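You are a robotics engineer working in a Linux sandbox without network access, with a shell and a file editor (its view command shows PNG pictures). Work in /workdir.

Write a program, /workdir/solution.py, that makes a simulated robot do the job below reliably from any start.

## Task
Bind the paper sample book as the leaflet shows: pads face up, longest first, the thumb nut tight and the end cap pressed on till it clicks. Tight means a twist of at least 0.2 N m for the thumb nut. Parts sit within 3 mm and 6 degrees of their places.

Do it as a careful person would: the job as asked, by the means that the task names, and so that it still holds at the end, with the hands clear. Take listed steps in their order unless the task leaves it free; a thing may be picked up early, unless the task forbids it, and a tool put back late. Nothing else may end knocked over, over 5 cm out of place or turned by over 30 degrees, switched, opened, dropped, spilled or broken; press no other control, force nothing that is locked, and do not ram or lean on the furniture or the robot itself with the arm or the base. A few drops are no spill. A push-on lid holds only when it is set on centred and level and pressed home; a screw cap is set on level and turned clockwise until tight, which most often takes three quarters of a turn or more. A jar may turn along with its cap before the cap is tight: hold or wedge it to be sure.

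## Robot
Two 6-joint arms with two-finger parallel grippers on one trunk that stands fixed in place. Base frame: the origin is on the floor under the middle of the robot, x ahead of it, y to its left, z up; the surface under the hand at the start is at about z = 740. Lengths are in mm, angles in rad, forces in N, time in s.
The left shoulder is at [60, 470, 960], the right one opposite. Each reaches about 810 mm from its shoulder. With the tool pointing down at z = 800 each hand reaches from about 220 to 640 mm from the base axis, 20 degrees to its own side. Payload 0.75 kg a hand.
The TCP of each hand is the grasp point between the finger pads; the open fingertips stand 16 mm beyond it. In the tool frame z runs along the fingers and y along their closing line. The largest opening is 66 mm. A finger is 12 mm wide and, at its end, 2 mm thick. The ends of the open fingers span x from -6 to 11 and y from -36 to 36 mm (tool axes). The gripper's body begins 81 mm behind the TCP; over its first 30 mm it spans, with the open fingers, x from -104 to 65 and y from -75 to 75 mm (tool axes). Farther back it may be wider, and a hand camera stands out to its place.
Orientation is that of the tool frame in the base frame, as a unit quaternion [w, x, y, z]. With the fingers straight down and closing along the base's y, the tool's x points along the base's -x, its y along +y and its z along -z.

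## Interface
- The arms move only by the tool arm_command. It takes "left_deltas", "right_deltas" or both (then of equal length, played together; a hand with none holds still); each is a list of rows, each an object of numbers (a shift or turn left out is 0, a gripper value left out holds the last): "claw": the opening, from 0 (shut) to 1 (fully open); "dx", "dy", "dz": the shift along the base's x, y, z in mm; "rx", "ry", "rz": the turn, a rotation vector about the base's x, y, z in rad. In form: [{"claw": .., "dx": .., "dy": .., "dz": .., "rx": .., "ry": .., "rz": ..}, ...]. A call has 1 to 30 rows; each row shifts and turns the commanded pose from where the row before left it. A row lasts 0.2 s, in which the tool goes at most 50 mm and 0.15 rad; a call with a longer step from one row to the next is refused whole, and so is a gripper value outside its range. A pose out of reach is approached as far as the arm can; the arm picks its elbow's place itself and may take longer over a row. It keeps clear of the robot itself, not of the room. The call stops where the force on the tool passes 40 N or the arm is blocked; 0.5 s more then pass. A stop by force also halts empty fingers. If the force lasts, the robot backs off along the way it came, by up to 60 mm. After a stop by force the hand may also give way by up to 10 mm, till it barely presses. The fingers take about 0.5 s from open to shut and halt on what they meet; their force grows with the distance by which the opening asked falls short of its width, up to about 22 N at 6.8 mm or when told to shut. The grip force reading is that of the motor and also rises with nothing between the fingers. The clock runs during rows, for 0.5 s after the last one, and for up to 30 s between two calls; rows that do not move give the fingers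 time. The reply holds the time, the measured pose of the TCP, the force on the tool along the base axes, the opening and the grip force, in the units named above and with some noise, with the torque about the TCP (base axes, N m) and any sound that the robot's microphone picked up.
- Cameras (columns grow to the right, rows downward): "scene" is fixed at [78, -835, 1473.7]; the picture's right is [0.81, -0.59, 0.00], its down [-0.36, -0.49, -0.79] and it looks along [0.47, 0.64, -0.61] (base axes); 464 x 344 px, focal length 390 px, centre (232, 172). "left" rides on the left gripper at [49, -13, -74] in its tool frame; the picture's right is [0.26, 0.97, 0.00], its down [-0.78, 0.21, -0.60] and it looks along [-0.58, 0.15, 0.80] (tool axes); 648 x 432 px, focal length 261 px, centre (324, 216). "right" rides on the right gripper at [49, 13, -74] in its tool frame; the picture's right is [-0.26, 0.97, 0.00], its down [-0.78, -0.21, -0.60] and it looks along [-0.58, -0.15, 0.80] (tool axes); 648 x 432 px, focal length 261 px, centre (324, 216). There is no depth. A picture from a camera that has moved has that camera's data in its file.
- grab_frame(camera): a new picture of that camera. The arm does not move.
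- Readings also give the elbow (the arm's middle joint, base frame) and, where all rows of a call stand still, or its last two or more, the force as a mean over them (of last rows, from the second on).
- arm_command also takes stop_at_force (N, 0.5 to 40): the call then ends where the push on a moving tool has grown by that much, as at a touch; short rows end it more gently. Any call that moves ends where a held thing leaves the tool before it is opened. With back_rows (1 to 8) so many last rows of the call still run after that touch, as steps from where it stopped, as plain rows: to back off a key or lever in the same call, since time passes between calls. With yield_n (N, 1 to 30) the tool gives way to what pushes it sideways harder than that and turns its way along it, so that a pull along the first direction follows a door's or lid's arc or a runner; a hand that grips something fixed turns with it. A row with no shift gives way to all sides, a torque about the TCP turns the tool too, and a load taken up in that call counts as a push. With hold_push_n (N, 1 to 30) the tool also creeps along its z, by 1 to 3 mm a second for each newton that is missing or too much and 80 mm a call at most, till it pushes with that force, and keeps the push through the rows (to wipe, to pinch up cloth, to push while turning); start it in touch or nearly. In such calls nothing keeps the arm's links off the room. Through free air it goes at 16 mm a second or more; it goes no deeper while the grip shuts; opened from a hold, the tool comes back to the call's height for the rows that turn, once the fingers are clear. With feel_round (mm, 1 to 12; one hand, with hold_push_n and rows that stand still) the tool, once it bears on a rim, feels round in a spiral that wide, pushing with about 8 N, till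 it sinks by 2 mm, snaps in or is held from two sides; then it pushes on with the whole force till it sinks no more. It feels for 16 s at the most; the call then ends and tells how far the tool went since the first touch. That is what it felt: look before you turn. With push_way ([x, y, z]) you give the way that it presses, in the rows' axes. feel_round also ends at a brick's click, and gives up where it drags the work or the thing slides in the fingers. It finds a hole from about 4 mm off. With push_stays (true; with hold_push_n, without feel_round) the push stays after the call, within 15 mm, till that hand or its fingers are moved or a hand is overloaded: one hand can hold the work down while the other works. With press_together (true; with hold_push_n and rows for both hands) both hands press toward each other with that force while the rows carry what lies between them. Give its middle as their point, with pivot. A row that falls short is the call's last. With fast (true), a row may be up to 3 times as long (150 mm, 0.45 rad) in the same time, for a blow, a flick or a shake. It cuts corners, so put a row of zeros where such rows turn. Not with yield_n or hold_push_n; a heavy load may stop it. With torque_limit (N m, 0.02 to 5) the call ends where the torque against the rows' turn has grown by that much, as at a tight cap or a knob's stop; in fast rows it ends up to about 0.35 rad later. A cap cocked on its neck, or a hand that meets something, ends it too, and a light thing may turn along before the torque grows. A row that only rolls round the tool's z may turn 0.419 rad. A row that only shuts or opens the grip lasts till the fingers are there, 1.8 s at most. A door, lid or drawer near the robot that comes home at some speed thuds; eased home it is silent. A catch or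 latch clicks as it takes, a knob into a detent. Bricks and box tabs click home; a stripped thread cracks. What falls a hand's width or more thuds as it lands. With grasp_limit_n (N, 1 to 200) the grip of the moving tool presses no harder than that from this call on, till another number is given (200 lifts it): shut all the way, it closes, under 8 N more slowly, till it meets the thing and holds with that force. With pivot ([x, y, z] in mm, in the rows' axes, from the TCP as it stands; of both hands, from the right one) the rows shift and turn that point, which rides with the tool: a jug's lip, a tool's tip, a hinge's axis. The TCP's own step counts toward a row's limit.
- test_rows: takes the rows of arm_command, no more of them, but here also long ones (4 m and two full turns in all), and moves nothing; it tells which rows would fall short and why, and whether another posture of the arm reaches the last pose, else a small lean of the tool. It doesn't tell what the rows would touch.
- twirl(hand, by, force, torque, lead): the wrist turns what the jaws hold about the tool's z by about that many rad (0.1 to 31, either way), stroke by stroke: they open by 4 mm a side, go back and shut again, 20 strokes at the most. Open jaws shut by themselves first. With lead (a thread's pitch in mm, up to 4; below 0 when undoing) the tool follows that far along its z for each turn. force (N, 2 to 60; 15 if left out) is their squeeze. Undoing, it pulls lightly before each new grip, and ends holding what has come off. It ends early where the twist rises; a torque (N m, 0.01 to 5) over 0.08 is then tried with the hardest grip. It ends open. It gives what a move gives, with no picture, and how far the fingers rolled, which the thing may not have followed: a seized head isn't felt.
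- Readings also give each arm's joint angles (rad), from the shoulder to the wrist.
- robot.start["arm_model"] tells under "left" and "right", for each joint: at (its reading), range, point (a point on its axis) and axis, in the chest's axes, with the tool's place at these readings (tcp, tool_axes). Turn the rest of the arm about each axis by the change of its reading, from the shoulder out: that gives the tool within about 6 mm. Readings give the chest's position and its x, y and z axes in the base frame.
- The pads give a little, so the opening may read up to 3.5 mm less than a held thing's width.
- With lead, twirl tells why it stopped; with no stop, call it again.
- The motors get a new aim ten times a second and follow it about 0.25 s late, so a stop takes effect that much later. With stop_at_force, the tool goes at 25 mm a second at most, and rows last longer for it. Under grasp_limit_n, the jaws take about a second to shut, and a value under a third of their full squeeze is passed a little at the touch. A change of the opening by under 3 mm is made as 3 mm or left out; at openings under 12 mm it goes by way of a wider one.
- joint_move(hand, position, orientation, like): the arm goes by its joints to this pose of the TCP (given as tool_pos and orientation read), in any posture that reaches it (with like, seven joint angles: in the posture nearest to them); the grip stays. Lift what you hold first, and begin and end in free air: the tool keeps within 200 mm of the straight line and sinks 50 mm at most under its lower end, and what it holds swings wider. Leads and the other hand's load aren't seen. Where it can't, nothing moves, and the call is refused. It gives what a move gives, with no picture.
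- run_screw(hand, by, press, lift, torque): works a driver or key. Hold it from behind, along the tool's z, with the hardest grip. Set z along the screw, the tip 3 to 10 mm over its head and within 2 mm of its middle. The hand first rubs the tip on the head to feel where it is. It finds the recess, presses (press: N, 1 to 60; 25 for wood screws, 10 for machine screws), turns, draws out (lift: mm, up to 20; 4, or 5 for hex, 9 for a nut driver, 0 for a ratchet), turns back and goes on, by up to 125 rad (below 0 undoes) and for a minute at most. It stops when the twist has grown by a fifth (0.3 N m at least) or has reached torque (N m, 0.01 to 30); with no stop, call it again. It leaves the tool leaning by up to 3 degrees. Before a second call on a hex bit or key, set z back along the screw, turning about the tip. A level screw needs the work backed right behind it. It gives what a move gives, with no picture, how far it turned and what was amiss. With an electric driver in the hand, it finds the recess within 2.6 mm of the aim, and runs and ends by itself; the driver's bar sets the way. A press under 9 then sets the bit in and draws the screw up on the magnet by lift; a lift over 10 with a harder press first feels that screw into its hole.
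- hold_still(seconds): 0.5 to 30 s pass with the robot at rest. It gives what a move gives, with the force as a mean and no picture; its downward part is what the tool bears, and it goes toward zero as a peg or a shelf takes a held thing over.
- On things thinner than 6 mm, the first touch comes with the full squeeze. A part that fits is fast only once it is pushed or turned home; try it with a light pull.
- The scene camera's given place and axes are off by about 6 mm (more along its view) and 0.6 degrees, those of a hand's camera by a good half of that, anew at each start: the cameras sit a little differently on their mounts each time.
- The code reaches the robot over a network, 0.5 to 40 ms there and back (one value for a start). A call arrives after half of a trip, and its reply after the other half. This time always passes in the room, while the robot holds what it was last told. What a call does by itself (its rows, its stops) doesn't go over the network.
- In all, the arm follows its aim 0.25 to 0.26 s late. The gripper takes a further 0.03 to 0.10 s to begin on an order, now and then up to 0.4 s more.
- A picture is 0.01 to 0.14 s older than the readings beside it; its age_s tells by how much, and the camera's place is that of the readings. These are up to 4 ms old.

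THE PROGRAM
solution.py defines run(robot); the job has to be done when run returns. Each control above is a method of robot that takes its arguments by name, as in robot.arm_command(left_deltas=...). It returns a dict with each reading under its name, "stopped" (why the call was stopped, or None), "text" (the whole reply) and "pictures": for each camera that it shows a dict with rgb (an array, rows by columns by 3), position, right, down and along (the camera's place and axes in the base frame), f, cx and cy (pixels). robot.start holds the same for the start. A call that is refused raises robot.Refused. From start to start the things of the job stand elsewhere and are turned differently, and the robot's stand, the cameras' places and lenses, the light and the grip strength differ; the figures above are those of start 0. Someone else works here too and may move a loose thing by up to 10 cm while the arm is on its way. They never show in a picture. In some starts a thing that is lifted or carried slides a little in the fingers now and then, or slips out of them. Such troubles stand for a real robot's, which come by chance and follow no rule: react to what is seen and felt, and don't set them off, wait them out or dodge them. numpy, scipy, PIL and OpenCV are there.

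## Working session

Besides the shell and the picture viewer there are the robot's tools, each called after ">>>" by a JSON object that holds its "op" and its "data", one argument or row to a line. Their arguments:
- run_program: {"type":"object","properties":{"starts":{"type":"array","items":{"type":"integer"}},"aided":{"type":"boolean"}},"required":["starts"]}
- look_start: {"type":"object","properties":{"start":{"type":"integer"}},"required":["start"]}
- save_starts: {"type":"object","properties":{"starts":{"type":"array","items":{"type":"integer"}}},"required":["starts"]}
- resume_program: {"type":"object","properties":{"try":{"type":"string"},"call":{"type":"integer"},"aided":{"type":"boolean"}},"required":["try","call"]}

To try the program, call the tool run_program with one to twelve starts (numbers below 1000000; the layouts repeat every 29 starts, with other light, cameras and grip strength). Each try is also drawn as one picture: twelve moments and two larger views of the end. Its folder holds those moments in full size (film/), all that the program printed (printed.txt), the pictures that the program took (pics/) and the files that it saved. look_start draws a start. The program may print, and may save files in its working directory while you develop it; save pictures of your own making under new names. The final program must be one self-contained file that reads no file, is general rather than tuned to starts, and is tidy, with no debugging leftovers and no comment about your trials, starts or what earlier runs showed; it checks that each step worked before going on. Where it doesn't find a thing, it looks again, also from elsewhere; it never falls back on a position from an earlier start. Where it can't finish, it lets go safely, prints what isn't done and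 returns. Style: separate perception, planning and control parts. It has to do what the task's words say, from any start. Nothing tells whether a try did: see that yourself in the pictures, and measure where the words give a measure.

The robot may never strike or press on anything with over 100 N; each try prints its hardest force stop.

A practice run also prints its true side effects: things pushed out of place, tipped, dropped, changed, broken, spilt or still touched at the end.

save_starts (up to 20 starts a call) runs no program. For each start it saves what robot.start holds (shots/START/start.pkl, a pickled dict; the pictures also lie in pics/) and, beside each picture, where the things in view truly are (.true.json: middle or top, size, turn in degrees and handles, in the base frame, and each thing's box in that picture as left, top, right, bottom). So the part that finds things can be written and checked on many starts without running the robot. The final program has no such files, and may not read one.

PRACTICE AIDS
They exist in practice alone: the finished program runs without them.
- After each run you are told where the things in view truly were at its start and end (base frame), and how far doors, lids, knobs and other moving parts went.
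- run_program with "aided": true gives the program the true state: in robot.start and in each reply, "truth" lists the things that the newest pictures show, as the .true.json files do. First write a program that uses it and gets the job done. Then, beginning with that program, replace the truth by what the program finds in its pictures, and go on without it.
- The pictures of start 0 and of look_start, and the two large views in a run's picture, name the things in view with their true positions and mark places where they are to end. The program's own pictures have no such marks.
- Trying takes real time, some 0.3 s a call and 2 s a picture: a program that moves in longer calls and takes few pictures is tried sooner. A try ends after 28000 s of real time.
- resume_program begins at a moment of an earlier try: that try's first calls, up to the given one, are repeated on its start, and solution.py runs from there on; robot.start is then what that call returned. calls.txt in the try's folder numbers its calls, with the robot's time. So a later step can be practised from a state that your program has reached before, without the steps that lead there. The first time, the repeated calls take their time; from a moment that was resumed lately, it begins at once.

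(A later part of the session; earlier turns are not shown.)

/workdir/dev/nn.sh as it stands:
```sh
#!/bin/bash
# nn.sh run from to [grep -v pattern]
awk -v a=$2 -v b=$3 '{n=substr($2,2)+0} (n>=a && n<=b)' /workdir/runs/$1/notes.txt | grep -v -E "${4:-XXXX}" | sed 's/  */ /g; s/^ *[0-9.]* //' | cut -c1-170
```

>>> {"op": "run_program", "data": {
  "starts": [64,65,66,67,68,69,70,71,72,73,74,75],
  "aided": true
}}

```text
start 64: the program ran to its end; ended at 1080 s after 826 calls; force stops 0; side effects: none; picture: runs/042_start64/film.png
truly, at the start (base frame, mm): sample book stand middle [562.0, 43.0, 797.0], turned 1.0 degrees; white sample pad middle [595.0, 197.0, 755.0], turned -85.0 degrees; pink sample pad middle [609.0, -182.0, 755.0], turned -80.0 degrees; yellow sample pad middle [444.0, -223.0, 755.0], turned -74.0 degrees; blue sample pad middle [680.0, 201.0, 755.0], turned -90.0 degrees; green sample pad middle [510.0, 193.0, 755.0], turned -85.0 degrees; orange sample pad middle [526.0, -203.0, 755.0], turned -80.0 degrees; purple sample pad middle [483.0, 398.0, 755.0], turned -102.0 degrees; cream sample pad middle [515.0, -444.0, 755.0], turned -73.0 degrees; red sample pad middle [647.0, 356.0, 755.0], turned -101.0 degrees; cover board middle [565.0, 377.0, 754.0], turned -101.0 degrees; clamp plate middle [634.0, -442.0, 750.0], turned -163.0 degrees; thumb nut middle [456.0, -44.0, 747.0], turned -64.0 degrees; end cap middle [395.0, 8.0, 748.0], turned -32.0 degrees; slat rest middle [595.0, 197.0, 746.0], turned -88.0 degrees; slat rest middle [526.0, -203.0, 746.0], turned -76.0 degrees
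truly, at the end (base frame, mm): sample book stand middle [507.0, 63.0, 797.0], turned -10.0 degrees; white sample pad middle [507.0, 64.0, 757.0], turned -9.0 degrees; pink sample pad middle [501.0, 64.0, 764.0], turned -9.0 degrees; yellow sample pad middle [496.0, 65.0, 771.0], turned -9.0 degrees; blue sample pad middle [491.0, 67.0, 778.0], turned -9.0 degrees; green sample pad middle [485.0, 66.0, 785.0], turned -10.0 degrees; orange sample pad middle [480.0, 67.0, 792.0], turned -9.0 degrees; purple sample pad middle [475.0, 69.0, 799.0], turned -9.0 degrees; cream sample pad middle [469.0, 69.0, 806.0], turned -9.0 degrees; red sample pad middle [463.0, 70.0, 813.0], turned -10.0 degrees; cover board middle [459.0, 72.0, 819.0], turned -9.0 degrees; clamp plate middle [452.0, 72.0, 825.0], turned 171.0 degrees; thumb nut middle [438.0, 75.0, 835.0], turned -119.0 degrees; end cap middle [438.0, 75.0, 853.0], turned -45.0 degrees; slat rest middle [579.0, 374.0, 746.0], turned -105.0 degrees; slat rest middle [594.0, -415.0, 746.0], turned -71.0 degrees
The book is bound.
cpu 91

start 65: the program ran to its end; ended at 934 s after 733 calls; force stops 0; side effects: none; picture: runs/042_start65/film.png
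truly, at the start (base frame, mm): sample book stand middle [483.0, -128.0, 797.0], turned -92.0 degrees; white sample pad middle [544.0, 98.0, 755.0], turned -73.0 degrees; pink sample pad middle [583.0, -330.0, 755.0], turned -99.0 degrees; yellow sample pad middle [413.0, -317.0, 755.0], turned -93.0 degrees; blue sample pad middle [627.0, 118.0, 755.0], turned -78.0 degrees; green sample pad middle [462.0, 78.0, 755.0], turned -73.0 degrees; orange sample pad middle [498.0, -323.0, 755.0], turned -99.0 degrees; purple sample pad middle [367.0, 282.0, 755.0], turned -98.0 degrees; cream sample pad middle [452.0, -482.0, 755.0], turned -94.0 degrees; red sample pad middle [534.0, 251.0, 755.0], turned -97.0 degrees; cover board middle [451.0, 267.0, 754.0], turned -97.0 degrees; clamp plate middle [553.0, -638.0, 743.0], turned 160.0 degrees; thumb nut middle [595.0, -183.0, 747.0], turned 69.0 degrees; slat rest middle [544.0, 98.0, 746.0], turned -76.0 degrees; slat rest middle [498.0, -323.0, 746.0], turned -95.0 degrees; slat rest middle [451.0, 267.0, 746.0], turned -100.0 degrees
truly, at the end (base frame, mm): sample book stand middle [459.0, -160.0, 797.0], turned -88.0 degrees; white sample pad middle [459.0, -159.0, 757.0], turned -88.0 degrees; pink sample pad middle [459.0, -154.0, 764.0], turned -88.0 degrees; yellow sample pad middle [459.0, -148.0, 771.0], turned -88.0 degrees; blue sample pad middle [458.0, -143.0, 778.0], turned -88.0 degrees; green sample pad middle [458.0, -137.0, 785.0], turned -88.0 degrees; orange sample pad middle [458.0, -132.0, 792.0], turned -88.0 degrees; purple sample pad middle [458.0, -126.0, 799.0], turned -88.0 degrees; cream sample pad middle [458.0, -121.0, 806.0], turned -88.0 degrees; red sample pad middle [457.0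, -116.0, 813.0], turned -88.0 degrees; cover board middle [458.0, -110.0, 819.0], turned -88.0 degrees; slat rest middle [537.0, -485.0, 746.0], turned -92.0 degrees; slat rest middle [498.0, -323.0, 746.0], turned -95.0 degrees; slat rest middle [451.0, 267.0, 746.0], turned -100.0 degrees; green quoin middle [555.0, 740.0, 750.0], turned -95.0 degrees
The book is bound.
cpu 62

start 66: the program ran to its end; ended at 151 s after 142 calls; force stops 0; side effects: none; picture: runs/042_start66/film.png
truly, at the start (base frame, mm): sample book stand middle [385.0, -135.0, 797.0], turned 135.0 degrees; white sample pad middle [555.0, 50.0, 755.0], turned -85.0 degrees; pink sample pad middle [674.0, -346.0, 755.0], turned -95.0 degrees; yellow sample pad middle [504.0, -342.0, 755.0], turned -89.0 degrees; blue sample pad middle [640.0, 53.0, 755.0], turned -90.0 degrees; green sample pad middle [470.0, 47.0, 755.0], turned -85.0 degrees; orange sample pad middle [589.0, -344.0, 755.0], turned -95.0 degrees; purple sample pad middle [447.0, 210.0, 755.0], turned -93.0 degrees; cream sample pad middle [561.0, -525.0, 755.0], turned -111.0 degrees; red sample pad middle [617.0, 196.0, 755.0], turned -92.0 degrees; cover board middle [532.0, 203.0, 754.0], turned -92.0 degrees; clamp plate middle [349.0, -327.0, 743.0], turned -31.0 degrees; thumb nut middle [626.0, -119.0, 747.0], turned -23.0 degrees; end cap middle [631.0, -196.0, 748.0], turned -51.0 degrees; slat rest middle [589.0, -344.0, 746.0], turned -91.0 degrees; slat rest middle [555.0, 50.0, 746.0], turned -88.0 degrees
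truly, at the end (base frame, mm): sample book stand middle [385.0, -135.0, 797.0], turned 135.0 degrees; white sample pad middle [381.0, -475.0, 743.0], turned -17.0 degrees; pink sample pad middle [674.0, -346.0, 755.0], turned -95.0 degrees; yellow sample pad middle [504.0, -342.0, 755.0], turned -89.0 degrees; blue sample pad middle [640.0, 53.0, 755.0], turned -90.0 degrees; green sample pad middle [470.0, 47.0, 755.0], turned -85.0 degrees; orange sample pad middle [589.0, -344.0, 755.0], turned -95.0 degrees; purple sample pad middle [447.0, 210.0, 755.0], turned -93.0 degrees; cream sample pad middle [561.0, -525.0, 755.0], turned -111.0 degrees; red sample pad middle [617.0, 196.0, 755.0], turned -92.0 degrees; cover board middle [532.0, 203.0, 754.0], turned -92.0 degrees; clamp plate middle [349.0, -327.0, 743.0], turned -31.0 degrees; thumb nut middle [626.0, -119.0, 747.0], turned -23.0 degrees; end cap middle [631.0, -196.0, 748.0], turned -51.0 degrees; green quoin middle [555.0, 690.0, 750.0], turned -95.0 degrees; slat rest middle [589.0, -344.0, 746.0], turned -91.0 degrees
Stopped, because the right arm's way is blocked. Not done: white pad, pink pad, yellow pad, blue pad, green pad, orange pad, purple pad, cream pad, red pad, cover board, clamp plate, thumb nut, end cap.
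cpu 29

start 67: the program ran to its end; ended at 1815 s after 1440 calls; force stops 11, the hardest at 40 N; side effects: none; picture: runs/042_start67/film.png
truly, at the start (base frame, mm): sample book stand middle [439.0, -43.0, 797.0], turned 162.0 degrees; white sample pad middle [590.0, 162.0, 755.0], turned -87.0 degrees; pink sample pad middle [552.0, -212.0, 755.0], turned -68.0 degrees; yellow sample pad middle [398.0, -286.0, 755.0], turned -62.0 degrees; blue sample pad middle [675.0, 162.0, 755.0], turned -92.0 degrees; green sample pad middle [505.0, 161.0, 755.0], turned -87.0 degrees; orange sample pad middle [475.0, -249.0, 755.0], turned -68.0 degrees; purple sample pad middle [447.0, 341.0, 755.0], turned -74.0 degrees; cream sample pad middle [421.0, -447.0, 755.0], turned -98.0 degrees; red sample pad middle [612.0, 382.0, 755.0], turned -73.0 degrees; cover board middle [530.0, 362.0, 754.0], turned -73.0 degrees; clamp plate middle [667.0, -145.0, 743.0], turned 69.0 degrees; thumb nut middle [600.0, -44.0, 747.0], turned 24.0 degrees; end cap middle [595.0, 23.0, 748.0], turned -102.0 degrees; slat rest middle [475.0, -249.0, 746.0], turned -64.0 degrees; slat rest middle [590.0, 162.0, 746.0], turned -90.0 degrees
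truly, at the end (base frame, mm): sample book stand middle [405.0, -66.0, 797.0], turned 146.0 degrees; white sample pad middle [406.0, -65.0, 757.0], turned 145.0 degrees; pink sample pad middle [410.0, -67.0, 764.0], turned 144.0 degrees; yellow sample pad middle [416.0, -70.0, 771.0], turned 143.0 degrees; blue sample pad middle [419.0, -74.0, 778.0], turned 143.0 degrees; green sample pad middle [424.0, -76.0, 785.0], turned 143.0 degrees; orange sample pad middle [428.0, -80.0, 792.0], turned 143.0 degrees; purple sample pad middle [433.0, -83.0, 799.0], turned 143.0 degrees; cream sample pad middle [437.0, -87.0, 806.0], turned 143.0 degrees; red sample pad middle [441.0, -90.0, 813.0], turned 143.0 degrees; cover board middle [446.0, -93.0, 819.0], turned 143.0 degrees; clamp plate middle [451.0, -97.0, 825.0], turned -36.0 degrees; thumb nut middle [463.0, -105.0, 835.0], turned 148.0 degrees; end cap middle [286.0, -165.0, 748.0], turned -133.0 degrees; slat rest middle [505.0, -456.0, 746.0], turned -96.0 degrees; slat rest middle [530.0, 362.0, 746.0], turned -76.0 degrees
Stopped, because the end cap would not go on. Not done: end cap.
cpu 91

start 68: the program ran to its end; ended at 867 s after 697 calls; force stops 1, the hardest at 40 N; side effects: none; picture: runs/042_start68/film.png
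truly, at the start (base frame, mm): sample book stand middle [350.0, -144.0, 797.0], turned -96.0 degrees; white sample pad middle [476.0, 30.0, 755.0], turned -96.0 degrees; pink sample pad middle [604.0, -354.0, 755.0], turned -99.0 degrees; yellow sample pad middle [435.0, -338.0, 755.0], turned -93.0 degrees; blue sample pad middle [560.0, 17.0, 755.0], turned -101.0 degrees; green sample pad middle [392.0, 44.0, 755.0], turned -96.0 degrees; orange sample pad middle [519.0, -346.0, 755.0], turned -99.0 degrees; purple sample pad middle [526.0, 204.0, 755.0], turned -93.0 degrees; cream sample pad middle [490.0, -540.0, 755.0], turned -112.0 degrees; red sample pad middle [695.0, 191.0, 755.0], turned -92.0 degrees; cover board middle [610.0, 198.0, 754.0], turned -92.0 degrees; clamp plate middle [572.0, -175.0, 743.0], turned -113.0 degrees; thumb nut middle [628.0, -86.0, 747.0], turned 166.0 degrees; slat rest middle [476.0, 30.0, 746.0], turned -99.0 degrees; slat rest middle [519.0, -346.0, 746.0], turned -95.0 degrees; slat rest middle [610.0, 198.0, 746.0], turned -95.0 degrees
truly, at the end (base frame, mm): sample book stand middle [350.0, -145.0, 797.0], turned -96.0 degrees; white sample pad middle [350.0, -144.0, 757.0], turned -96.0 degrees; pink sample pad middle [351.0, -138.0, 764.0], turned -96.0 degrees; yellow sample pad middle [352.0, -133.0, 771.0], turned -96.0 degrees; blue sample pad middle [352.0, -128.0, 778.0], turned -96.0 degrees; green sample pad middle [353.0, -123.0, 785.0], turned -96.0 degrees; orange sample pad middle [354.0, -117.0, 792.0], turned -96.0 degrees; purple sample pad middle [354.0, -112.0, 799.0], turned -96.0 degrees; cream sample pad middle [354.0, -107.0, 806.0], turned -96.0 degrees; red sample pad middle [355.0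, -101.0, 813.0], turned -97.0 degrees; cover board middle [355.0, -96.0, 819.0], turned -97.0 degrees; clamp plate middle [356.0, -88.0, 825.0], turned 83.0 degrees; thumb nut middle [358.0, -75.0, 835.0], turned -79.0 degrees; end cap middle [358.0, -75.0, 853.0], turned -96.0 degrees; slat rest middle [519.0, -346.0, 746.0], turned -95.0 degrees; slat rest middle [570.0, -568.0, 746.0], turned -110.0 degrees
The book is bound.
cpu 58

start 69: the program ran to its end; ended at 929 s after 730 calls; force stops 0; side effects: none; picture: runs/042_start69/film.png
truly, at the start (base frame, mm): sample book stand middle [415.0, -20.0, 797.0], turned 168.0 degrees; white sample pad middle [546.0, 179.0, 755.0], turned -93.0 degrees; pink sample pad middle [646.0, -266.0, 755.0], turned -102.0 degrees; yellow sample pad middle [478.0, -241.0, 755.0], turned -96.0 degrees; blue sample pad middle [631.0, 170.0, 755.0], turned -98.0 degrees; green sample pad middle [462.0, 188.0, 755.0], turned -93.0 degrees; orange sample pad middle [562.0, -253.0, 755.0], turned -102.0 degrees; purple sample pad middle [447.0, 340.0, 755.0], turned -79.0 degrees; cream sample pad middle [546.0, -412.0, 755.0], turned -89.0 degrees; red sample pad middle [615.0, 367.0, 755.0], turned -78.0 degrees; cover board middle [531.0, 354.0, 754.0], turned -78.0 degrees; clamp plate middle [328.0, -237.0, 743.0], turned -148.0 degrees; thumb nut middle [611.0, -89.0, 747.0], turned -153.0 degrees; slat rest middle [546.0, 179.0, 746.0], turned -96.0 degrees; slat rest middle [562.0, -253.0, 746.0], turned -98.0 degrees; slat rest middle [531.0, 354.0, 746.0], turned -81.0 degrees
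truly, at the end (base frame, mm): sample book stand middle [365.0, -47.0, 797.0], turned 150.0 degrees; white sample pad middle [365.0, -47.0, 757.0], turned 150.0 degrees; pink sample pad middle [370.0, -49.0, 764.0], turned 150.0 degrees; yellow sample pad middle [375.0, -52.0, 771.0], turned 150.0 degrees; blue sample pad middle [380.0, -55.0, 778.0], turned 150.0 degrees; green sample pad middle [385.0, -58.0, 785.0], turned 150.0 degrees; orange sample pad middle [390.0, -60.0, 792.0], turned 150.0 degrees; purple sample pad middle [394.0, -63.0, 799.0], turned 150.0 degrees; cream sample pad middle [399.0, -66.0, 806.0], turned 150.0 degrees; red sample pad middle [404.0, -69.0, 813.0], turned 150.0 degrees; cover board middle [408.0, -71.0, 819.0], turned 149.0 degrees; clamp plate middle [413.0, -74.0, 825.0], turned -30.0 degrees; thumb nut middle [426.0, -81.0, 835.0], turned -157.0 degrees; slat rest middle [530.0, 354.0, 746.0], turned -80.0 degrees; slat rest middle [631.0, -408.0, 746.0], turned -87.0 degrees
The book is bound.
cpu 66

start 70: the program ran to its end; ended at 961 s after 738 calls; force stops 0; side effects: none; picture: runs/042_start70/film.png
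truly, at the start (base frame, mm): sample book stand middle [393.0, -106.0, 797.0], turned 147.0 degrees; white sample pad middle [460.0, 87.0, 755.0], turned -77.0 degrees; pink sample pad middle [619.0, -344.0, 755.0], turned -111.0 degrees; yellow sample pad middle [457.0, -294.0, 755.0], turned -105.0 degrees; blue sample pad middle [544.0, 102.0, 755.0], turned -82.0 degrees; green sample pad middle [377.0, 73.0, 755.0], turned -77.0 degrees; orange sample pad middle [538.0, -319.0, 755.0], turned -111.0 degrees; purple sample pad middle [500.0, 268.0, 755.0], turned -62.0 degrees; cream sample pad middle [598.0, -549.0, 755.0], turned -76.0 degrees; red sample pad middle [654.0, 342.0, 755.0], turned -61.0 degrees; cover board middle [577.0, 305.0, 754.0], turned -61.0 degrees; clamp plate middle [779.0, -485.0, 753.0], turned -9.0 degrees; thumb nut middle [675.0, -130.0, 747.0], turned -30.0 degrees; end cap middle [350.0, -446.0, 748.0], turned 140.0 degrees; slat rest middle [460.0, 87.0, 746.0], turned -80.0 degrees
truly, at the end (base frame, mm): sample book stand middle [391.0, -112.0, 797.0], turned 143.0 degrees; white sample pad middle [391.0, -112.0, 757.0], turned 143.0 degrees; pink sample pad middle [394.0, -115.0, 764.0], turned 143.0 degrees; yellow sample pad middle [400.0, -119.0, 771.0], turned 143.0 degrees; blue sample pad middle [404.0, -123.0, 778.0], turned 145.0 degrees; green sample pad middle [409.0, -126.0, 785.0], turned 143.0 degrees; orange sample pad middle [413.0, -128.0, 792.0], turned 142.0 degrees; purple sample pad middle [418.0, -132.0, 799.0], turned 143.0 degrees; cream sample pad middle [421.0, -135.0, 806.0], turned 143.0 degrees; red sample pad middle [425.0, -138.0, 813.0], turned 143.0 degrees; cover board middle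 [430.0, -142.0, 819.0], turned 143.0 degrees; slat rest middle [538.0, -319.0, 746.0], turned -107.0 degrees; slat rest middle [580.0, 304.0, 746.0], turned -65.0 degrees; green quoin middle [555.0, 740.0, 750.0], turned -95.0 degrees
The book is bound.
cpu 70

start 71: the program ran to its end; ended at 1151 s after 846 calls; force stops 0; side effects: none; picture: runs/042_start71/film.png
truly, at the start (base frame, mm): sample book stand middle [513.0, -78.0, 797.0], turned -9.0 degrees; white sample pad middle [482.0, 90.0, 755.0], turned -91.0 degrees; pink sample pad middle [599.0, -334.0, 755.0], turned -89.0 degrees; yellow sample pad middle [430.0, -348.0, 755.0], turned -83.0 degrees; blue sample pad middle [567.0, 85.0, 755.0], turned -96.0 degrees; green sample pad middle [398.0, 96.0, 755.0], turned -91.0 degrees; orange sample pad middle [515.0, -341.0, 755.0], turned -89.0 degrees; purple sample pad middle [555.0, 264.0, 755.0], turned -92.0 degrees; cream sample pad middle [446.0, -595.0, 755.0], turned -76.0 degrees; red sample pad middle [724.0, 253.0, 755.0], turned -91.0 degrees; cover board middle [640.0, 258.0, 754.0], turned -91.0 degrees; clamp plate middle [609.0, -524.0, 755.0], turned 138.0 degrees; thumb nut middle [692.0, -185.0, 747.0], turned 65.0 degrees; end cap middle [524.0, -469.0, 748.0], turned 61.0 degrees; slat rest middle [482.0, 90.0, 746.0], turned -94.0 degrees; slat rest middle [515.0, -341.0, 746.0], turned -85.0 degrees
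truly, at the end (base frame, mm): sample book stand middle [510.0, -82.0, 797.0], turned -5.0 degrees; white sample pad middle [510.0, -82.0, 757.0], turned -5.0 degrees; pink sample pad middle [504.0, -81.0, 764.0], turned -5.0 degrees; yellow sample pad middle [499.0, -81.0, 771.0], turned -4.0 degrees; blue sample pad middle [494.0, -80.0, 778.0], turned -4.0 degrees; green sample pad middle [488.0, -80.0, 785.0], turned -4.0 degrees; orange sample pad middle [482.0, -80.0, 792.0], turned -5.0 degrees; purple sample pad middle [476.0, -79.0, 799.0], turned -4.0 degrees; cream sample pad middle [472.0, -79.0, 806.0], turned -4.0 degrees; red sample pad middle [466.0, -78.0, 813.0], turned -5.0 degrees; cover board middle [461.0, -78.0, 819.0], turned -4.0 degrees; clamp plate middle [455.0, -78.0, 825.0], turned 175.0 degrees; thumb nut middle [440.0, -76.0, 835.0], turned -132.0 degrees; end cap middle [440.0, -76.0, 853.0], turned 172.0 degrees; slat rest middle [528.0, -570.0, 746.0], turned -74.0 degrees; slat rest middle [515.0, -341.0, 746.0], turned -85.0 degrees
The book is bound.
cpu 75

start 72: the program ran to its end; ended at 990 s after 769 calls; force stops 1, the hardest at 40 N; side effects: none; picture: runs/042_start72/film.png
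truly, at the start (base frame, mm): sample book stand middle [526.0, -144.0, 797.0], turned 4.0 degrees; white sample pad middle [547.0, 119.0, 755.0], turned -78.0 degrees; pink sample pad middle [674.0, -276.0, 755.0], turned -92.0 degrees; yellow sample pad middle [504.0, -283.0, 755.0], turned -86.0 degrees; blue sample pad middle [631.0, 133.0, 755.0], turned -83.0 degrees; green sample pad middle [463.0, 105.0, 755.0], turned -78.0 degrees; orange sample pad middle [589.0, -280.0, 755.0], turned -92.0 degrees; purple sample pad middle [537.0, 280.0, 755.0], turned -84.0 degrees; cream sample pad middle [525.0, -557.0, 755.0], turned -58.0 degrees; red sample pad middle [707.0, 293.0, 755.0], turned -83.0 degrees; cover board middle [622.0, 286.0, 754.0], turned -83.0 degrees; clamp plate middle [304.0, -330.0, 743.0], turned 28.0 degrees; thumb nut middle [555.0, -40.0, 747.0], turned 8.0 degrees; end cap middle [362.0, -110.0, 748.0], turned -139.0 degrees; slat rest middle [589.0, -280.0, 746.0], turned -88.0 degrees; slat rest middle [547.0, 119.0, 746.0], turned -81.0 degrees
truly, at the end (base frame, mm): sample book stand middle [525.0, -145.0, 797.0], turned 5.0 degrees; white sample pad middle [525.0, -145.0, 757.0], turned 5.0 degrees; pink sample pad middle [520.0, -146.0, 764.0], turned 5.0 degrees; yellow sample pad middle [513.0, -147.0, 771.0], turned 5.0 degrees; blue sample pad middle [508.0, -148.0, 778.0], turned 5.0 degrees; green sample pad middle [503.0, -147.0, 785.0], turned 6.0 degrees; orange sample pad middle [497.0, -149.0, 792.0], turned 5.0 degrees; purple sample pad middle [492.0, -149.0, 799.0], turned 5.0 degrees; cream sample pad middle [486.0, -150.0, 806.0], turned 5.0 degrees; red sample pad middle [480.0, -150.0, 813.0],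 turned 5.0 degrees; cover board middle [476.0, -151.0, 819.0], turned 6.0 degrees; clamp plate middle [470.0, -151.0, 825.0], turned 5.0 degrees; thumb nut middle [455.0, -152.0, 835.0], turned -11.0 degrees; end cap middle [455.0, -152.0, 853.0], turned -164.0 degrees; slat rest middle [595.0, -510.0, 746.0], turned -56.0 degrees; slat rest middle [589.0, -280.0, 746.0], turned -88.0 degrees
The book is bound.
cpu 94

start 73: the program ran to its end; ended at 941 s after 716 calls; force stops 1, the hardest at 40 N; side effects: none; picture: runs/042_start73/film.png
truly, at the start (base frame, mm): sample book stand middle [373.0, -104.0, 797.0], turned 15.0 degrees; white sample pad middle [518.0, 82.0, 755.0], turned -109.0 degrees; pink sample pad middle [633.0, -339.0, 755.0], turned -93.0 degrees; yellow sample pad middle [463.0, -341.0, 755.0], turned -87.0 degrees; blue sample pad middle [597.0, 50.0, 755.0], turned -114.0 degrees; green sample pad middle [440.0, 115.0, 755.0], turned -109.0 degrees; orange sample pad middle [548.0, -340.0, 755.0], turned -93.0 degrees; purple sample pad middle [527.0, 322.0, 755.0], turned -112.0 degrees; cream sample pad middle [498.0, -521.0, 755.0], turned -101.0 degrees; red sample pad middle [681.0, 252.0, 755.0], turned -111.0 degrees; cover board middle [604.0, 287.0, 754.0], turned -111.0 degrees; clamp plate middle [346.0, -499.0, 743.0], turned -13.0 degrees; thumb nut middle [676.0, -220.0, 747.0], turned -158.0 degrees; end cap middle [402.0, -193.0, 748.0], turned -79.0 degrees; slat rest middle [518.0, 82.0, 746.0], turned -112.0 degrees; slat rest middle [548.0, -340.0, 746.0], turned -89.0 degrees
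truly, at the end (base frame, mm): sample book stand middle [372.0, -106.0, 797.0], turned 16.0 degrees; white sample pad middle [372.0, -105.0, 757.0], turned 17.0 degrees; pink sample pad middle [367.0, -107.0, 764.0], turned 16.0 degrees; yellow sample pad middle [361.0, -109.0, 771.0], turned 17.0 degrees; blue sample pad middle [356.0, -111.0, 778.0], turned 16.0 degrees; green sample pad middle [351.0, -112.0, 785.0], turned 17.0 degrees; orange sample pad middle [346.0, -113.0, 792.0], turned 17.0 degrees; purple sample pad middle [340.0, -116.0, 799.0], turned 16.0 degrees; cream sample pad middle [335.0, -117.0, 806.0], turned 16.0 degrees; red sample pad middle [330.0, -118.0, 813.0], turned 16.0 degrees; cover board middle [325.0, -120.0, 819.0], turned 17.0 degrees; clamp plate middle [318.0, -122.0, 825.0], turned 16.0 degrees; slat rest middle [548.0, -340.0, 746.0], turned -89.0 degrees; slat rest middle [587.0, -537.0, 746.0], turned -100.0 degrees; green quoin middle [555.0, 740.0, 750.0], turned -95.0 degrees
The book is bound.
cpu 69

start 74: the program ran to its end; ended at 893 s after 692 calls; force stops 0; side effects: none; picture: runs/042_start74/film.png
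truly, at the start (base frame, mm): sample book stand middle [459.0, -233.0, 797.0], turned -162.0 degrees; white sample pad middle [508.0, -61.0, 755.0], turned -84.0 degrees; pink sample pad middle [615.0, -406.0, 755.0], turned -93.0 degrees; yellow sample pad middle [445.0, -409.0, 755.0], turned -87.0 degrees; blue sample pad middle [593.0, -56.0, 755.0], turned -89.0 degrees; green sample pad middle [423.0, -65.0, 755.0], turned -84.0 degrees; orange sample pad middle [530.0, -407.0, 755.0], turned -93.0 degrees; purple sample pad middle [485.0, 200.0, 755.0], turned -85.0 degrees; cream sample pad middle [546.0, -615.0, 755.0], turned -71.0 degrees; red sample pad middle [654.0, 209.0, 755.0], turned -84.0 degrees; cover board middle [569.0, 205.0, 754.0], turned -84.0 degrees; clamp plate middle [443.0, -669.0, 743.0], turned 23.0 degrees; thumb nut middle [427.0, 68.0, 747.0], turned 69.0 degrees; end cap middle [364.0, -436.0, 748.0], turned 77.0 degrees; slat rest middle [508.0, -61.0, 746.0], turned -87.0 degrees; slat rest middle [530.0, -407.0, 746.0], turned -89.0 degrees
truly, at the end (base frame, mm): sample book stand middle [458.0, -244.0, 797.0], turned -169.0 degrees; white sample pad middle [459.0, -245.0, 757.0], turned -169.0 degrees; pink sample pad middle [465.0, -244.0, 764.0], turned -168.0 degrees; yellow sample pad middle [470.0, -243.0, 771.0], turned -168.0 degrees; blue sample pad middle [475.0, -241.0, 778.0], turned -168.0 degrees; green sample pad middle [480.0, -239.0, 785.0], turned -171.0 degrees; orange sample pad middle [486.0, -240.0, 792.0], turned -168.0 degrees; purple sample pad middle [491.0, -239.0, 799.0], turned -168.0 degrees; cream sample pad middle [496.0, -237.0, 806.0], turned -168.0 degrees; red sample pad middle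 [502.0, -236.0, 813.0], turned -168.0 degrees; cover board middle [506.0, -235.0, 819.0], turned -169.0 degrees; clamp plate middle [514.0, -234.0, 825.0], turned 11.0 degrees; thumb nut middle [527.0, -231.0, 835.0], turned 108.0 degrees; slat rest middle [530.0, -407.0, 746.0], turned -89.0 degrees; green quoin middle [555.0, 690.0, 750.0], turned -95.0 degrees; slat rest middle [625.0, -584.0, 746.0], turned -69.0 degrees
The book is bound.
cpu 61

start 75: the program ran to its end; ended at 1003 s after 798 calls; force stops 0; side effects: none; picture: runs/042_start75/film.png
truly, at the start (base frame, mm): sample book stand middle [572.0, -164.0, 797.0], turned -6.0 degrees; white sample pad middle [502.0, 45.0, 755.0], turned -84.0 degrees; pink sample pad middle [672.0, -395.0, 755.0], turned -94.0 degrees; yellow sample pad middle [502.0, -395.0, 755.0], turned -88.0 degrees; blue sample pad middle [586.0, 50.0, 755.0], turned -89.0 degrees; green sample pad middle [417.0, 40.0, 755.0], turned -84.0 degrees; orange sample pad middle [587.0, -395.0, 755.0], turned -94.0 degrees; purple sample pad middle [411.0, 212.0, 755.0], turned -88.0 degrees; cream sample pad middle [571.0, -551.0, 755.0], turned -89.0 degrees; red sample pad middle [581.0, 212.0, 755.0], turned -87.0 degrees; cover board middle [496.0, 212.0, 754.0], turned -87.0 degrees; clamp plate middle [329.0, -308.0, 743.0], turned 178.0 degrees; thumb nut middle [445.0, -121.0, 747.0], turned 174.0 degrees; end cap middle [367.0, -443.0, 748.0], turned -78.0 degrees; slat rest middle [502.0, 45.0, 746.0], turned -87.0 degrees; slat rest middle [496.0, 212.0, 746.0], turned -90.0 degrees
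truly, at the end (base frame, mm): sample book stand middle [571.0, -165.0, 797.0], turned -5.0 degrees; white sample pad middle [571.0, -165.0, 757.0], turned -5.0 degrees; pink sample pad middle [565.0, -165.0, 764.0], turned -5.0 degrees; yellow sample pad middle [561.0, -165.0, 771.0], turned -5.0 degrees; cover board middle [523.0, -161.0, 819.0], turned -5.0 degrees; thumb nut middle [501.0, -159.0, 835.0], turned 122.0 degrees; slat rest middle [587.0, -395.0, 746.0], turned -90.0 degrees; green quoin middle [554.0, 690.0, 750.0], turned -95.0 degrees; slat rest middle [496.0, 212.0, 746.0], turned -90.0 degrees
The book is bound.
cpu 71
```

```bash
cd /workdir/dev; python3 sm.py 042 | cut -c1-1500
```

```text
042_start64 1077.4 OK The book is bound. | cpu 91
     whi#55:drag_stand; whi#62:T stand[562.  42. 797.   1.   0.]->[526.  56. 797.  -6.   0.]; whi#63:T stand[526.  56. 797.  -6.   0.]->[509.  62. 797.  -9.   0.]; pin#107:pull; pin#155:joint_move stopped (left hand): the held thing left the tool; the commanded pose is now ; pin#155:recover; pin#168:pick3; yel#241:miss68; yel#241:feel_round; blu#255:pull; ora#374:miss95; ora#374:feel_round; red#477:pull; red#502:T cover[ 565.  377.  754. -101.    0.]->[ 573.  376.  754. -102.    0.]; cov#535: stopped in row 5 (left hand): the held thing left the tool; the commanded po; cov#535:recover; cla#599:slid1mm10deg
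042_start65 932.0 OK The book is bound. | cpu 62
     whi#50:drag_stand; whi#59:T stand[ 482. -129.  797.  -92.    0.]->[ 463. -155.  797.  -89.    0.]; pur#351:miss68; pur#351:feel_round; cla#517:miss68; cla#517:feel_round
042_start66 147.3 BAD white[-237.4  243.2  -14.5]y-152.0t180.0 pink[-347.9  -55.2   -9.5]y130.0t0.0 yellow[-219.3   62.2  -16.5]y136.0t0.0 ... cause the right arm's way is blocked. Not done: white pad, pink pad, yellow pad, blue pad, green pad, orange pad, purple pad, cream pad, red pad, cover board, clamp plate, thumb nut, end cap. | cpu 29
     whi#131:set_aside
042_start67 1812.8 BAD end[ 113.5  148.6 -105. ]y0t0.0 Stopped, because the end cap would not go on. Not done: end cap. | cpu 91
     whi#51:drag_stand; whi#58:T stand[439. -43. 797. 162.   0.]->[416. -54. 797. 155.   0.]; whi#59:T stand[416. -54. 797. 155.   0.]->[406. -56. 797. 153.   0.]; whi#102:miss95; whi#102:feel_round; blu#181:pull; pur#381:miss95; pur#381:feel_round; red#466:miss95; red#466:feel_round; end#800:sweep; end#819: stopped in row 4 (right hand): the force on the tool passed its limit at 40 ; end#819:set_aside; end#839:pick3; end#861: stopped in row 7 (right hand): the force on the tool passed its limit at 40 ; end#861:set_aside; end#881:pick4; end#904: stopped in row 10 (right hand): the force on the tool passed its limit at 40; end#904:set_aside; end#924:pick5; end#949: stopped in row 4 (right hand): the force on the tool passed its limit at 40 ; end#949:set_aside; end#969:pick6; end#989: stopped in row 4 (right hand): the force on the tool passed its limit at 40 ; end#989:set_aside; end#1009:pick7; end#1032:set_aside; end#1052:pick8; end#1071:miss95; end#1071:feel_round; end#1073:gripF; end#1079: stopped in row 4 (right hand): the force on the tool passed its limit at 40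 ; end#1079:set_aside; end#1099:pick9; end#1119: stopped in row 7 (right hand): the force on the tool passed its limit at 40 ; end#1119:set_aside; end#1139:pick10; end#1161: stopped in row 10 (right hand): the force on the tool passed its limit at 40; end#1161:set_aside; end#1181:pick11
042_start68 865.1 OK The book is bound. | cpu 58
     red#347:T cover[403. 333. 755.  90.   0.]->[403. 333. 746.  90.   1.]; red#353:pull; red#372:pull; red#402:joint_move stopped (left hand): the force on the tool passed its limit at 40 N (the read; cla#473:gripF; cla#477:gripF; cla#477:aimF; cla#477:set_aside
042_start69 927.5 OK The book is bound. | cpu 66
     whi#51:drag_stand; whi#61:T stand[415. -20. 797. 168.   0.]->[387. -33. 797. 161.   0.]; whi#62:T stand[387. -33. 797. 161.   0.]->[368. -39. 797. 157.   0.]; whi#91:miss68; whi#91:feel_round; pin#150:miss68; pin#150:feel_round; yel#181:miss95; yel#181:feel_round; blu#195:pull; cov#451:miss68; cov#451:feel_round; end#697:sweep; end#714:sweep
042_start70 958.8 OK The book is bound. | cpu 70
     blu#231:miss95; blu#231:feel_round
042_start71 1149.1 OK The book is bound. | cpu 75
     whi#58:joint_move heard: thud stopped (left hand): the held thing left the tool; the commanded ; whi#58:recover; whi#90:pick3; gre#280:slid1mm5deg; pur#331: stopped in row 5 (left hand): the held thing left the tool; the commanded po; pur#331:recover; pur#360:pick3; pur#371:slid1mm4deg; red#443:T cover[315. -71. 756. -90.   1.]->[313. -69. 743. -89.   0.]; red#450:pull; red#490:pick3; cov#546:miss68; cov#546:feel_round; cla#578:miss95; cla#578:feel_round; cla#584:miss68; cla#584:feel_round; cla#586:miss68; cla#590:miss68; cla#590:feel_round; cla#592:miss68; cla#596:miss68; cla#596:feel_round; cla#598:miss68; cla#602:miss68; cla#602:feel_round; cla#604:miss68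; cla#608:miss68; cla#608:feel_round; cla#610:miss68; cla#614:miss68; cla#614:feel_round; cla#616:miss68; cla#616:set_aside
042_start72 988.3 OK The book is bound. | cpu 94
     pin#125:T orange[ 409. -431.  756.  -60.    0.]->[ 407. -431.  745.  -60.    0.]; pin#132:pull; pin#159:slid3mm12deg; pin#167:miss95; pin#167:feel_round; gre#281:slid5mm0deg; gre#310:miss68; gre#310:feel_round; red#448:joint_move stopped (left hand): the held thing left the tool; the commanded pose is now ; red#448:recover; red#455:pull; red#494:pick3; cov#551:slid1mm5deg; cla#590:miss95; cla#590:feel_round
042_start73 938.8 OK The book is bound. | cpu 69
     pin#126:miss95; pin#126:feel_round; blu#197: stopped in row 1 (right hand): the force on the tool passed its limit at 40 ; red#417:pull; red#455:pick3; cov#515:miss68; cov#515:feel_round
042_start74 891.1 OK The book is bound. | cpu 61
     blu#153:pull; blu#191:miss68; blu#191:feel_round; red#358:pull; cla#512:slid2mm4deg
042_start75 1001.1 OK The book is bound. | cpu 71
     pin#120:T orange[ 329. -145.  755.  120.    1.]->[ 327. -146.  746.  120.    0.]; pin#127:pull; pin#170:pick3; yel#210: stopped in row 5 (right hand): the held thing left the tool; the commanded p; yel#210:recover; blu#260: stopped in row 5 (left hand): the held thing left the tool; the commanded po; blu#260:recover; blu#300:pick3; gre#342:slid5mm1deg; cov#556:slid4mm1deg
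```

```bash
cd /workdir/dev; ./nn.sh 042_start66 60 145 'observe|turn \[' | tail -75; cat ../src/p60_control.py
```

```text
#82 < approach route[right c14.9 x-7 lean-34 turn-0 w48 (335.8,-444.4,850.5 y-30.0 s45.8)]
#82 > pick R white x-7 lean-34 turn-0 w48
#83 < move R (330.8,38.9,765.7 y90.1 s34.3) [ 0.15 -2.66 -2.66 -0.23 0.22 -0.33] [-7.90 -12.50 6.40]
#84 < move R (330.8,42.9,760.0 y90.1 s34.3) [-0.18 -0.45 0.01 -0.22 -0.16 0.14] [-9.00 -15.50 5.80]
#85 < move R (330.8,46.8,754.2 y90.1 s34.3) [ 0.54 0.88 1.44 0.03 -0.43 0.18] [-10.30 -17.80 9.60]
#87 T white [328. 115. 743. 89. 0.] -> [326. 115. 744. 89. 1.]
#87 < set_opening R 0.00 47.20
#88 T white [326. 115. 744. 89. 1.] -> [326. 116. 776. 89. 0.]
#88 < move R (328.2,49.9,790.3 y90.5 s34.5) [ 0.24 0.92 -3.66 -0.06 -0.04 0.22] [9.50 15.60 -9.70]
#89 grip True [ 0.1 0.14 -1.08 0.09 -0.39 -0.15] tip [ 6.54 -0.14 4.18]
#89 < pick True
#89 > put_down R (335.8,-444.4,850.5 y-30.0 s45.8)
#90 T white [326. 116. 776. 89. 0.] -> [ 325. 118. 1001. 90. 0.]
#91 REFUSED joint_move it found no way there; nothing moved
#92 T white [ 325. 118. 1001. 90. 0.] -> [ 323. -368. 911. -93. 22.]
#93 REFUSED joint_move it found no way there; nothing moved
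#94 T white [ 323. -368. 911. -93. 22.] -> [ 388. -440. 991. -14. 54.]
#95 T white [ 388. -440. 991. -14. 54.] -> [ 374. -473. 997. 2. 124.]
#96 REFUSED joint_move it found no way there; nothing moved
#97 T white [ 374. -473. 997. 2. 124.] -> [ 384. -459. 929. -9. 131.]
#98 REFUSED joint_move it found no way there; nothing moved
#99 T white [ 384. -459. 929. -9. 131.] -> [ 383. -460. 891. -16. 133.]
#100 REFUSED joint_move it found no way there; nothing moved
#101 T white [ 383. -460. 891. -16. 133.] -> [ 385. -458. 934. -15. 133.]
#101 < move R (334.0,-432.5,983.4 y23.1 s79.9) [ 2.23 0.73 -6.55 1.36 -0.81 -0.01] [3.80 9.40 -13.90]
#102 REFUSED joint_move it found no way there; nothing moved
#103 T white [ 385. -458. 934. -15. 133.] -> [ 384. -459. 893. -20. 133.]
#104 REFUSED joint_move it found no way there; nothing moved
#105 T white [ 384. -459. 893. -20. 133.] -> [ 382. -462. 872. -22. 133.]
#106 REFUSED joint_move it found no way there; nothing moved
#107 T white [ 382. -462. 872. -22. 133.] -> [ 384. -458. 905. -21. 133.]
#107 < move R (336.7,-430.5,966.3 y8.6 s80.8) [ 1.56 3.06 -15.83 1.16 -0.49 -0.15] [5.30 6.40 -15.70]
#108 REFUSED joint_move it found no way there; nothing moved
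#109 T white [ 384. -458. 905. -21. 133.] -> [ 382. -460. 878. -23. 133.]
#110 REFUSED joint_move it found no way there; nothing moved
#111 T white [ 382. -460. 878. -23. 133.] -> [ 381. -462. 865. -24. 133.]
#112 REFUSED joint_move it found no way there; nothing moved
#113 T white [ 381. -462. 865. -24. 133.] -> [ 384. -458. 899. -22. 133.]
#113 < move R (336.1,-430.3,959.6 y2.2 s81.0) [ 2.64 3.59 -15.87 1.25 -0.59 0.03] [3.20 5.80 -15.30]
#114 REFUSED joint_move it found no way there; nothing moved
#115 T white [ 384. -458. 899. -22. 133.] -> [ 382. -461. 875. -23. 133.]
#116 REFUSED joint_move it found no way there; nothing moved
#117 T white [ 382. -461. 875. -23. 133.] -> [ 381. -462. 863. -24. 133.]
#118 REFUSED joint_move it found no way there; nothing moved
#119 T white [ 381. -462. 863. -24. 133.] -> [ 383. -459. 896. -22. 132.]
#119 < move R (336.1,-430.4,958.2 y1.7 s81.3) [ 2.43 2.65 -15.88 1.22 -0.43 0.01] [2.60 7.00 -15.70]
#120 REFUSED joint_move it found no way there; nothing moved
#121 T white [ 383. -459. 896. -22. 132.] -> [ 381. -462. 874. -24. 133.]
#122 REFUSED joint_move it found no way there; nothing moved
#123 T white [ 381. -462. 874. -24. 133.] -> [ 380. -464. 864. -25. 133.]
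#124 REFUSED joint_move it found no way there; nothing moved
#125 T white [ 380. -464. 864. -25. 133.] -> [ 382. -462. 897. -23. 133.]
#125 < move R (335.2,-431.6,958.4 y-0.1 s81.2) [ 2.24 2.12 -15.51 1.13 -0.57 -0.14] [3.90 6.10 -16.00]
#126 REFUSED joint_move it found no way there; nothing moved
#127 T white [ 382. -462. 897. -23. 133.] -> [ 381. -463. 875. -24. 133.]
#128 REFUSED joint_move it found no way there; nothing moved
#129 T white [ 381. -463. 875. -24. 133.] -> [ 380. -464. 863. -25. 133.]
#130 REFUSED joint_move it found no way there; nothing moved
#131 T white [ 380. -464. 863. -25. 133.] -> [ 384. -461. 895. -23. 132.]
#131 < move R (335.9,-431.4,957.7 y-0.6 s81.2) [ 3.74 2.22 -17.36 1.41 -0.49 0.28] [1.90 7.10 -13.20]
#131 > withdraw
#131 > set_aside R
#131 > put_down R (360.0,-467.9,850.5 y-30.3 s45.8)
#132 T white [ 384. -461. 895. -23. 132.] -> [ 400. -494. 848. -27. 134.]
#133 T white [ 400. -494. 848. -27. 134.] -> [ 399. -496. 843. -28. 134.]
#133 < move R (352.9,-464.0,883.7 y-31.8 s80.7) [ 3.71 2.55 2.9 1.21 -1.09 0.19] [-1.90 2.00 8.50]
#134 grip True [-0.09 -0.13 1.35 0.57 2.05 0.45] tip [ 6.53 -0.03 3.06]
#135 T white [ 399. -496. 842. -28. 134.] -> [ 403. -492. 842. -27. 134.]
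#135 < move R (352.2,-463.5,857.3 y-35.0 s78.7) [ 7.31 4.98 28.56 3.73 -0.45 0.21] [-1.80 -6.00 2.50]
#136 T white [ 403. -492. 842. -27. 134.] -> [ 406. -487. 844. -26. 134.]
#136 < move R (352.2,-463.5,847.6 y-35.0 s78.7) [ 9.54 9.32 39.23 4.66 -1.56 0.23] [-1.60 -3.30 10.50]
#137 T white [ 406. -487. 844. -26. 134.] -> [ 381. -475. 743. -17. 180.]
#138 < move R (323.7,-431.6,878.8 y-9.8 s79.6) [12.61 12.36 39.03 4.86 -1.23 0.16] [4.00 1.60 5.00]
#138 > inspect R white
#141 < inspect pic


# =============================================================================
# Control: one soft arm, moved to true poses with its joints' friction made up for.
# =============================================================================

ROW_TIME = 0.2
# Per joint: how far the command lies beyond the joint at rest, and the half width of its friction band.
FRICTION = np.array([[0.0, 2.5], [-20.0, 18.0], [-5.0, 4.5], [0.0, 3.0], [-3.0, 3.5], [0.0, 3.0]]) * 1e-3
SLIP = np.array([1.5, 2.0, 3.5, 3.0, 3.5, 3.0]) * 1e-3  # how far from that a joint may come to rest


class Dropped(Exception):
    """The held part has left the fingers."""


class Arm:
    def __init__(self, robot, hand, world):
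        self.robot, self.hand, self.world = robot, hand, world
        self.nominal = world.nominal[hand]
        self.held, self.grip = None, None  # the part in the fingers and its pose in the tool frame
        self.heard = ""
        self.lag = FRICTION.copy()
        self.lag_doubt = np.array([np.diag(d) ** 2 for d in ([2, 1], [8, 4], [4, 1.5], [2, 1], [3, 1], [2, 1])]) * 1e-6
        self.read(robot.start)
        self.command = self.nominal.tool(self.q)
        self.synced = False  # whether the robot's commanded pose is known to be that
        self.swaying = False

    def read(self, reply):
        """Takes as joint angles those that best agree with both the read angles and the read tool pose."""
        w, x, y, z = reply[self.hand + "_orientation"]
        read = pose(Rotation.from_quat([x, y, z, w]).as_matrix(), reply[self.hand + "_tool_pos"])
        q = self.nominal.angles(reply[self.hand + "_joint angles"])
        weights = np.repeat([1 / 0.15, 1 / 0.0007], 3)
        A = np.vstack([self.nominal.jacobian(q) * weights[:, None], np.eye(6) / 0.0006])
        b = np.r_[difference(read, self.nominal.tool(q)) * weights, np.zeros(6)]
        self.q = q + np.linalg.lstsq(A, b, rcond=None)[0]
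        self.opening = reply[self.hand + "_grip_width"]
        self.reply = reply
        self.heard += str(reply.get("heard", ""))

    def take(self, reply, guided=False):
        """Takes in the reply to a motion, which the robot may have guided by force; tells whether it ran through."""
        self.read(reply)
        if reply["stopped"] or guided:
            self.command, self.synced = self.nominal.tool(self.q), False
        if self.held and self.opening < min(self.held.size[:2]) - 8.0:
            raise Dropped(self)
        return not reply["stopped"]

    @property
    def chain(self):
        return self.world.chain(self.hand)

    def tool(self):
        return self.chain.tool(self.q)

    def aim(self, q, way):
        return q + self.lag[:, 0] + way * self.lag[:, 1]

    def learn(self, aim, way):
        """Updates the friction model from where a free move has ended."""
        for j, doubt in enumerate(self.lag_doubt):
            doubt += np.diag([0.0005, 0.0]) ** 2
            if way[j]:
                h = np.array([1.0, way[j]])
                variance = h @ doubt @ h + SLIP[j] ** 2
                surprise = np.clip(aim[j] - self.q[j] - h @ self.lag[j], -3.0 * variance ** 0.5, 3.0 * variance ** 0.5)
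                gain = doubt @ h / variance
                self.lag[j] += gain * surprise
                doubt -= np.outer(gain, h @ doubt)
        self.lag[:, 1] = np.clip(self.lag[:, 1], 0.4 * FRICTION[:, 1], 2.0 * FRICTION[:, 1])

    def swing(self, q, splits=2):
        """Goes by the joints to a posture; this also sets the commanded pose anew."""
        way = np.where(np.abs(q - self.q) > 0.02, np.sign(q - self.q), 0.0)
        way[1] = -1.0 * way.any()  # the shoulder may end on either side of its friction: rather too high than too low
        aim = np.clip(self.aim(q, way), *self.nominal.limits.T)
        command, far = self.nominal.tool(aim), np.abs(q - self.q)[1:3].sum()
        x, y, z, w = Rotation.from_matrix(command[:3, :3]).as_quat().tolist()
        try:
            reply = self.robot.joint_move(hand=self.hand, position=command[:3, 3].tolist(), orientation=[w, x, y, z],
                                          like=self.nominal.reading(aim))
        except self.robot.Refused:
            return splits > 0 and self.swing((self.q + q) / 2, splits - 1) and self.swing(q, splits - 1)
        self.command, self.synced, self.swaying = command, True, True
        self.lag_doubt[:, 0, 0] += (0.5 * SLIP) ** 2
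        self.lag_doubt[1] += (0.015 * far) ** 2 * np.array([[1.0, -0.7], [-0.7, 1.0]])
        return self.take(reply)

    def come_to_rest(self):
        if self.swaying:
            self.swaying = False
            self.take(self.robot.hold_still(seconds=0.5))

    def relax(self, push=0.0):
        """Takes the load off the joints' friction, but for a share of it by which the shoulder pushes down."""
        self.follow([self.q], False, push * np.eye(6)[1])

    def move(self, goal, speed=80.0, free=True):
        """Moves the tool along a straight line; free tells that it should touch nothing."""
        chain, start = self.chain, self.tool()
        gap = difference(goal, start)
        count = int(max(length(gap[:3]), 200.0 * length(gap[3:])) / (speed * ROW_TIME)) + 1
        self.follow([chain.solve(blend(start, goal, (k + 1) / count))[0] for k in range(count)], free)
        return difference(self.tool(), goal)

    def turn(self, turns, speed=30.0, free=True):
        """Turns some joints and leaves the others to their friction, which is the finest way to move."""
        count = int(length(self.chain.jacobian(self.q)[:3] @ turns) / (speed * ROW_TIME)) + 1
        self.follow(list(np.linspace(self.q, self.q + turns, count + 1)[1:]), free)

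    def roll(self, angle, step=0.14, **options):
        """Turns the last joint's command on, and no other; tells whether nothing stopped it."""
        step = step if self.synced else min(step, 0.14)
        count = int(abs(angle) / step) + 1
        row = dict(zip(("rx", "ry", "rz"), (self.command[:3, 2] * angle / count).tolist()))
        self.command = self.command @ spin(2, angle)
        return self.send([row] * count + [{"dz": 0.0}], **options)

    def twist(self):
        """The torque with which what is held resists a clockwise turn."""
        return -np.dot(self.reply[self.hand + "_ft_torque"], self.nominal.tool(self.q)[:3, 2])

    def press(self, force):
        """Pushes along the fingers for a while."""
        self.send([{"dz": 0.0}] * 12, hold_push_n=force)

    def feel_round(self):
        """Feels in a small spiral for the place where what is held sinks."""
        self.send([{"dz": 0.0}] * 3, hold_push_n=8.0, feel_round=4.0, push_way=[0.0, 0.0, -1.0])

    def lower(self, drop, speed=20.0):
        """Lowers the tool by the shoulder alone."""
        self.turn(np.eye(6)[1] * -drop / self.chain.jacobian(self.q)[2, 1], speed, free=False)

    def turns_to(self, goal, point):
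        """Turns of the shoulder and the wrist that put a point of the tool, and its roll, as at a goal pose."""
        chain, q, joints = self.chain, self.q.copy(), [1, 3, 4, 5]
        for _ in range(3):
            tool, J = chain.tool(q), chain.jacobian(q)
            J[:3] += np.cross(J[3:].T, tool[:3, :3] @ point).T
            miss = np.r_[carry(goal, point) - carry(tool, point), difference(goal, tool)[5]]
            q[joints] += np.linalg.solve(J[[0, 1, 2, 5]][:, joints], miss)
        return q - self.q

    def follow(self, postures, free, sense=0.0):
        """Goes through postures, one a row; sense tells which way joints that stay are to push."""
        if not self.synced:
            self.swing(self.q, 0)
        steps = np.diff([self.q] + postures, axis=0)
        ways = np.where(np.abs(steps) > 3e-4 / len(steps), np.sign(steps), sense)
        aims = [self.aim(self.q, 0.8 * ways[0])] + [self.aim(q, way) for q, way in zip(postures, ways)]
        rows = []
        for aim in aims:
            command = self.nominal.tool(aim)
            step = difference(command, self.command)
            parts = int(max(length(step[:3]) / 49.0, length(step[3:]) / 0.148)) + 1
            rows += [dict(zip(("dx", "dy", "dz", "rx", "ry", "rz"), (step / parts).tolist()))] * parts
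            self.command = command
        ended = self.send(rows + [{"dz": 0.0}])
        if ended and free and self.synced and self.nominal.solve(self.command)[1] > 20.0:
            self.learn(aims[-1], ways[-1])

    def send(self, rows, **options):
        """Plays rows; tells whether all of them ran."""
        self.swaying = False
        return all(self.take(self.robot.arm_command(**{self.hand + "_deltas": rows[first:first + 30]}, **options),
                             "hold_push_n" in options) for first in range(0, len(rows), 30))

    def set_opening(self, opening):
        for _ in range(2):  # fingertips that rub on something may halt the call, which then eases the arm
            if self.send([{"claw": float(np.clip(opening / FULL_OPENING, 0.0, 1.0))}]):
                break
```

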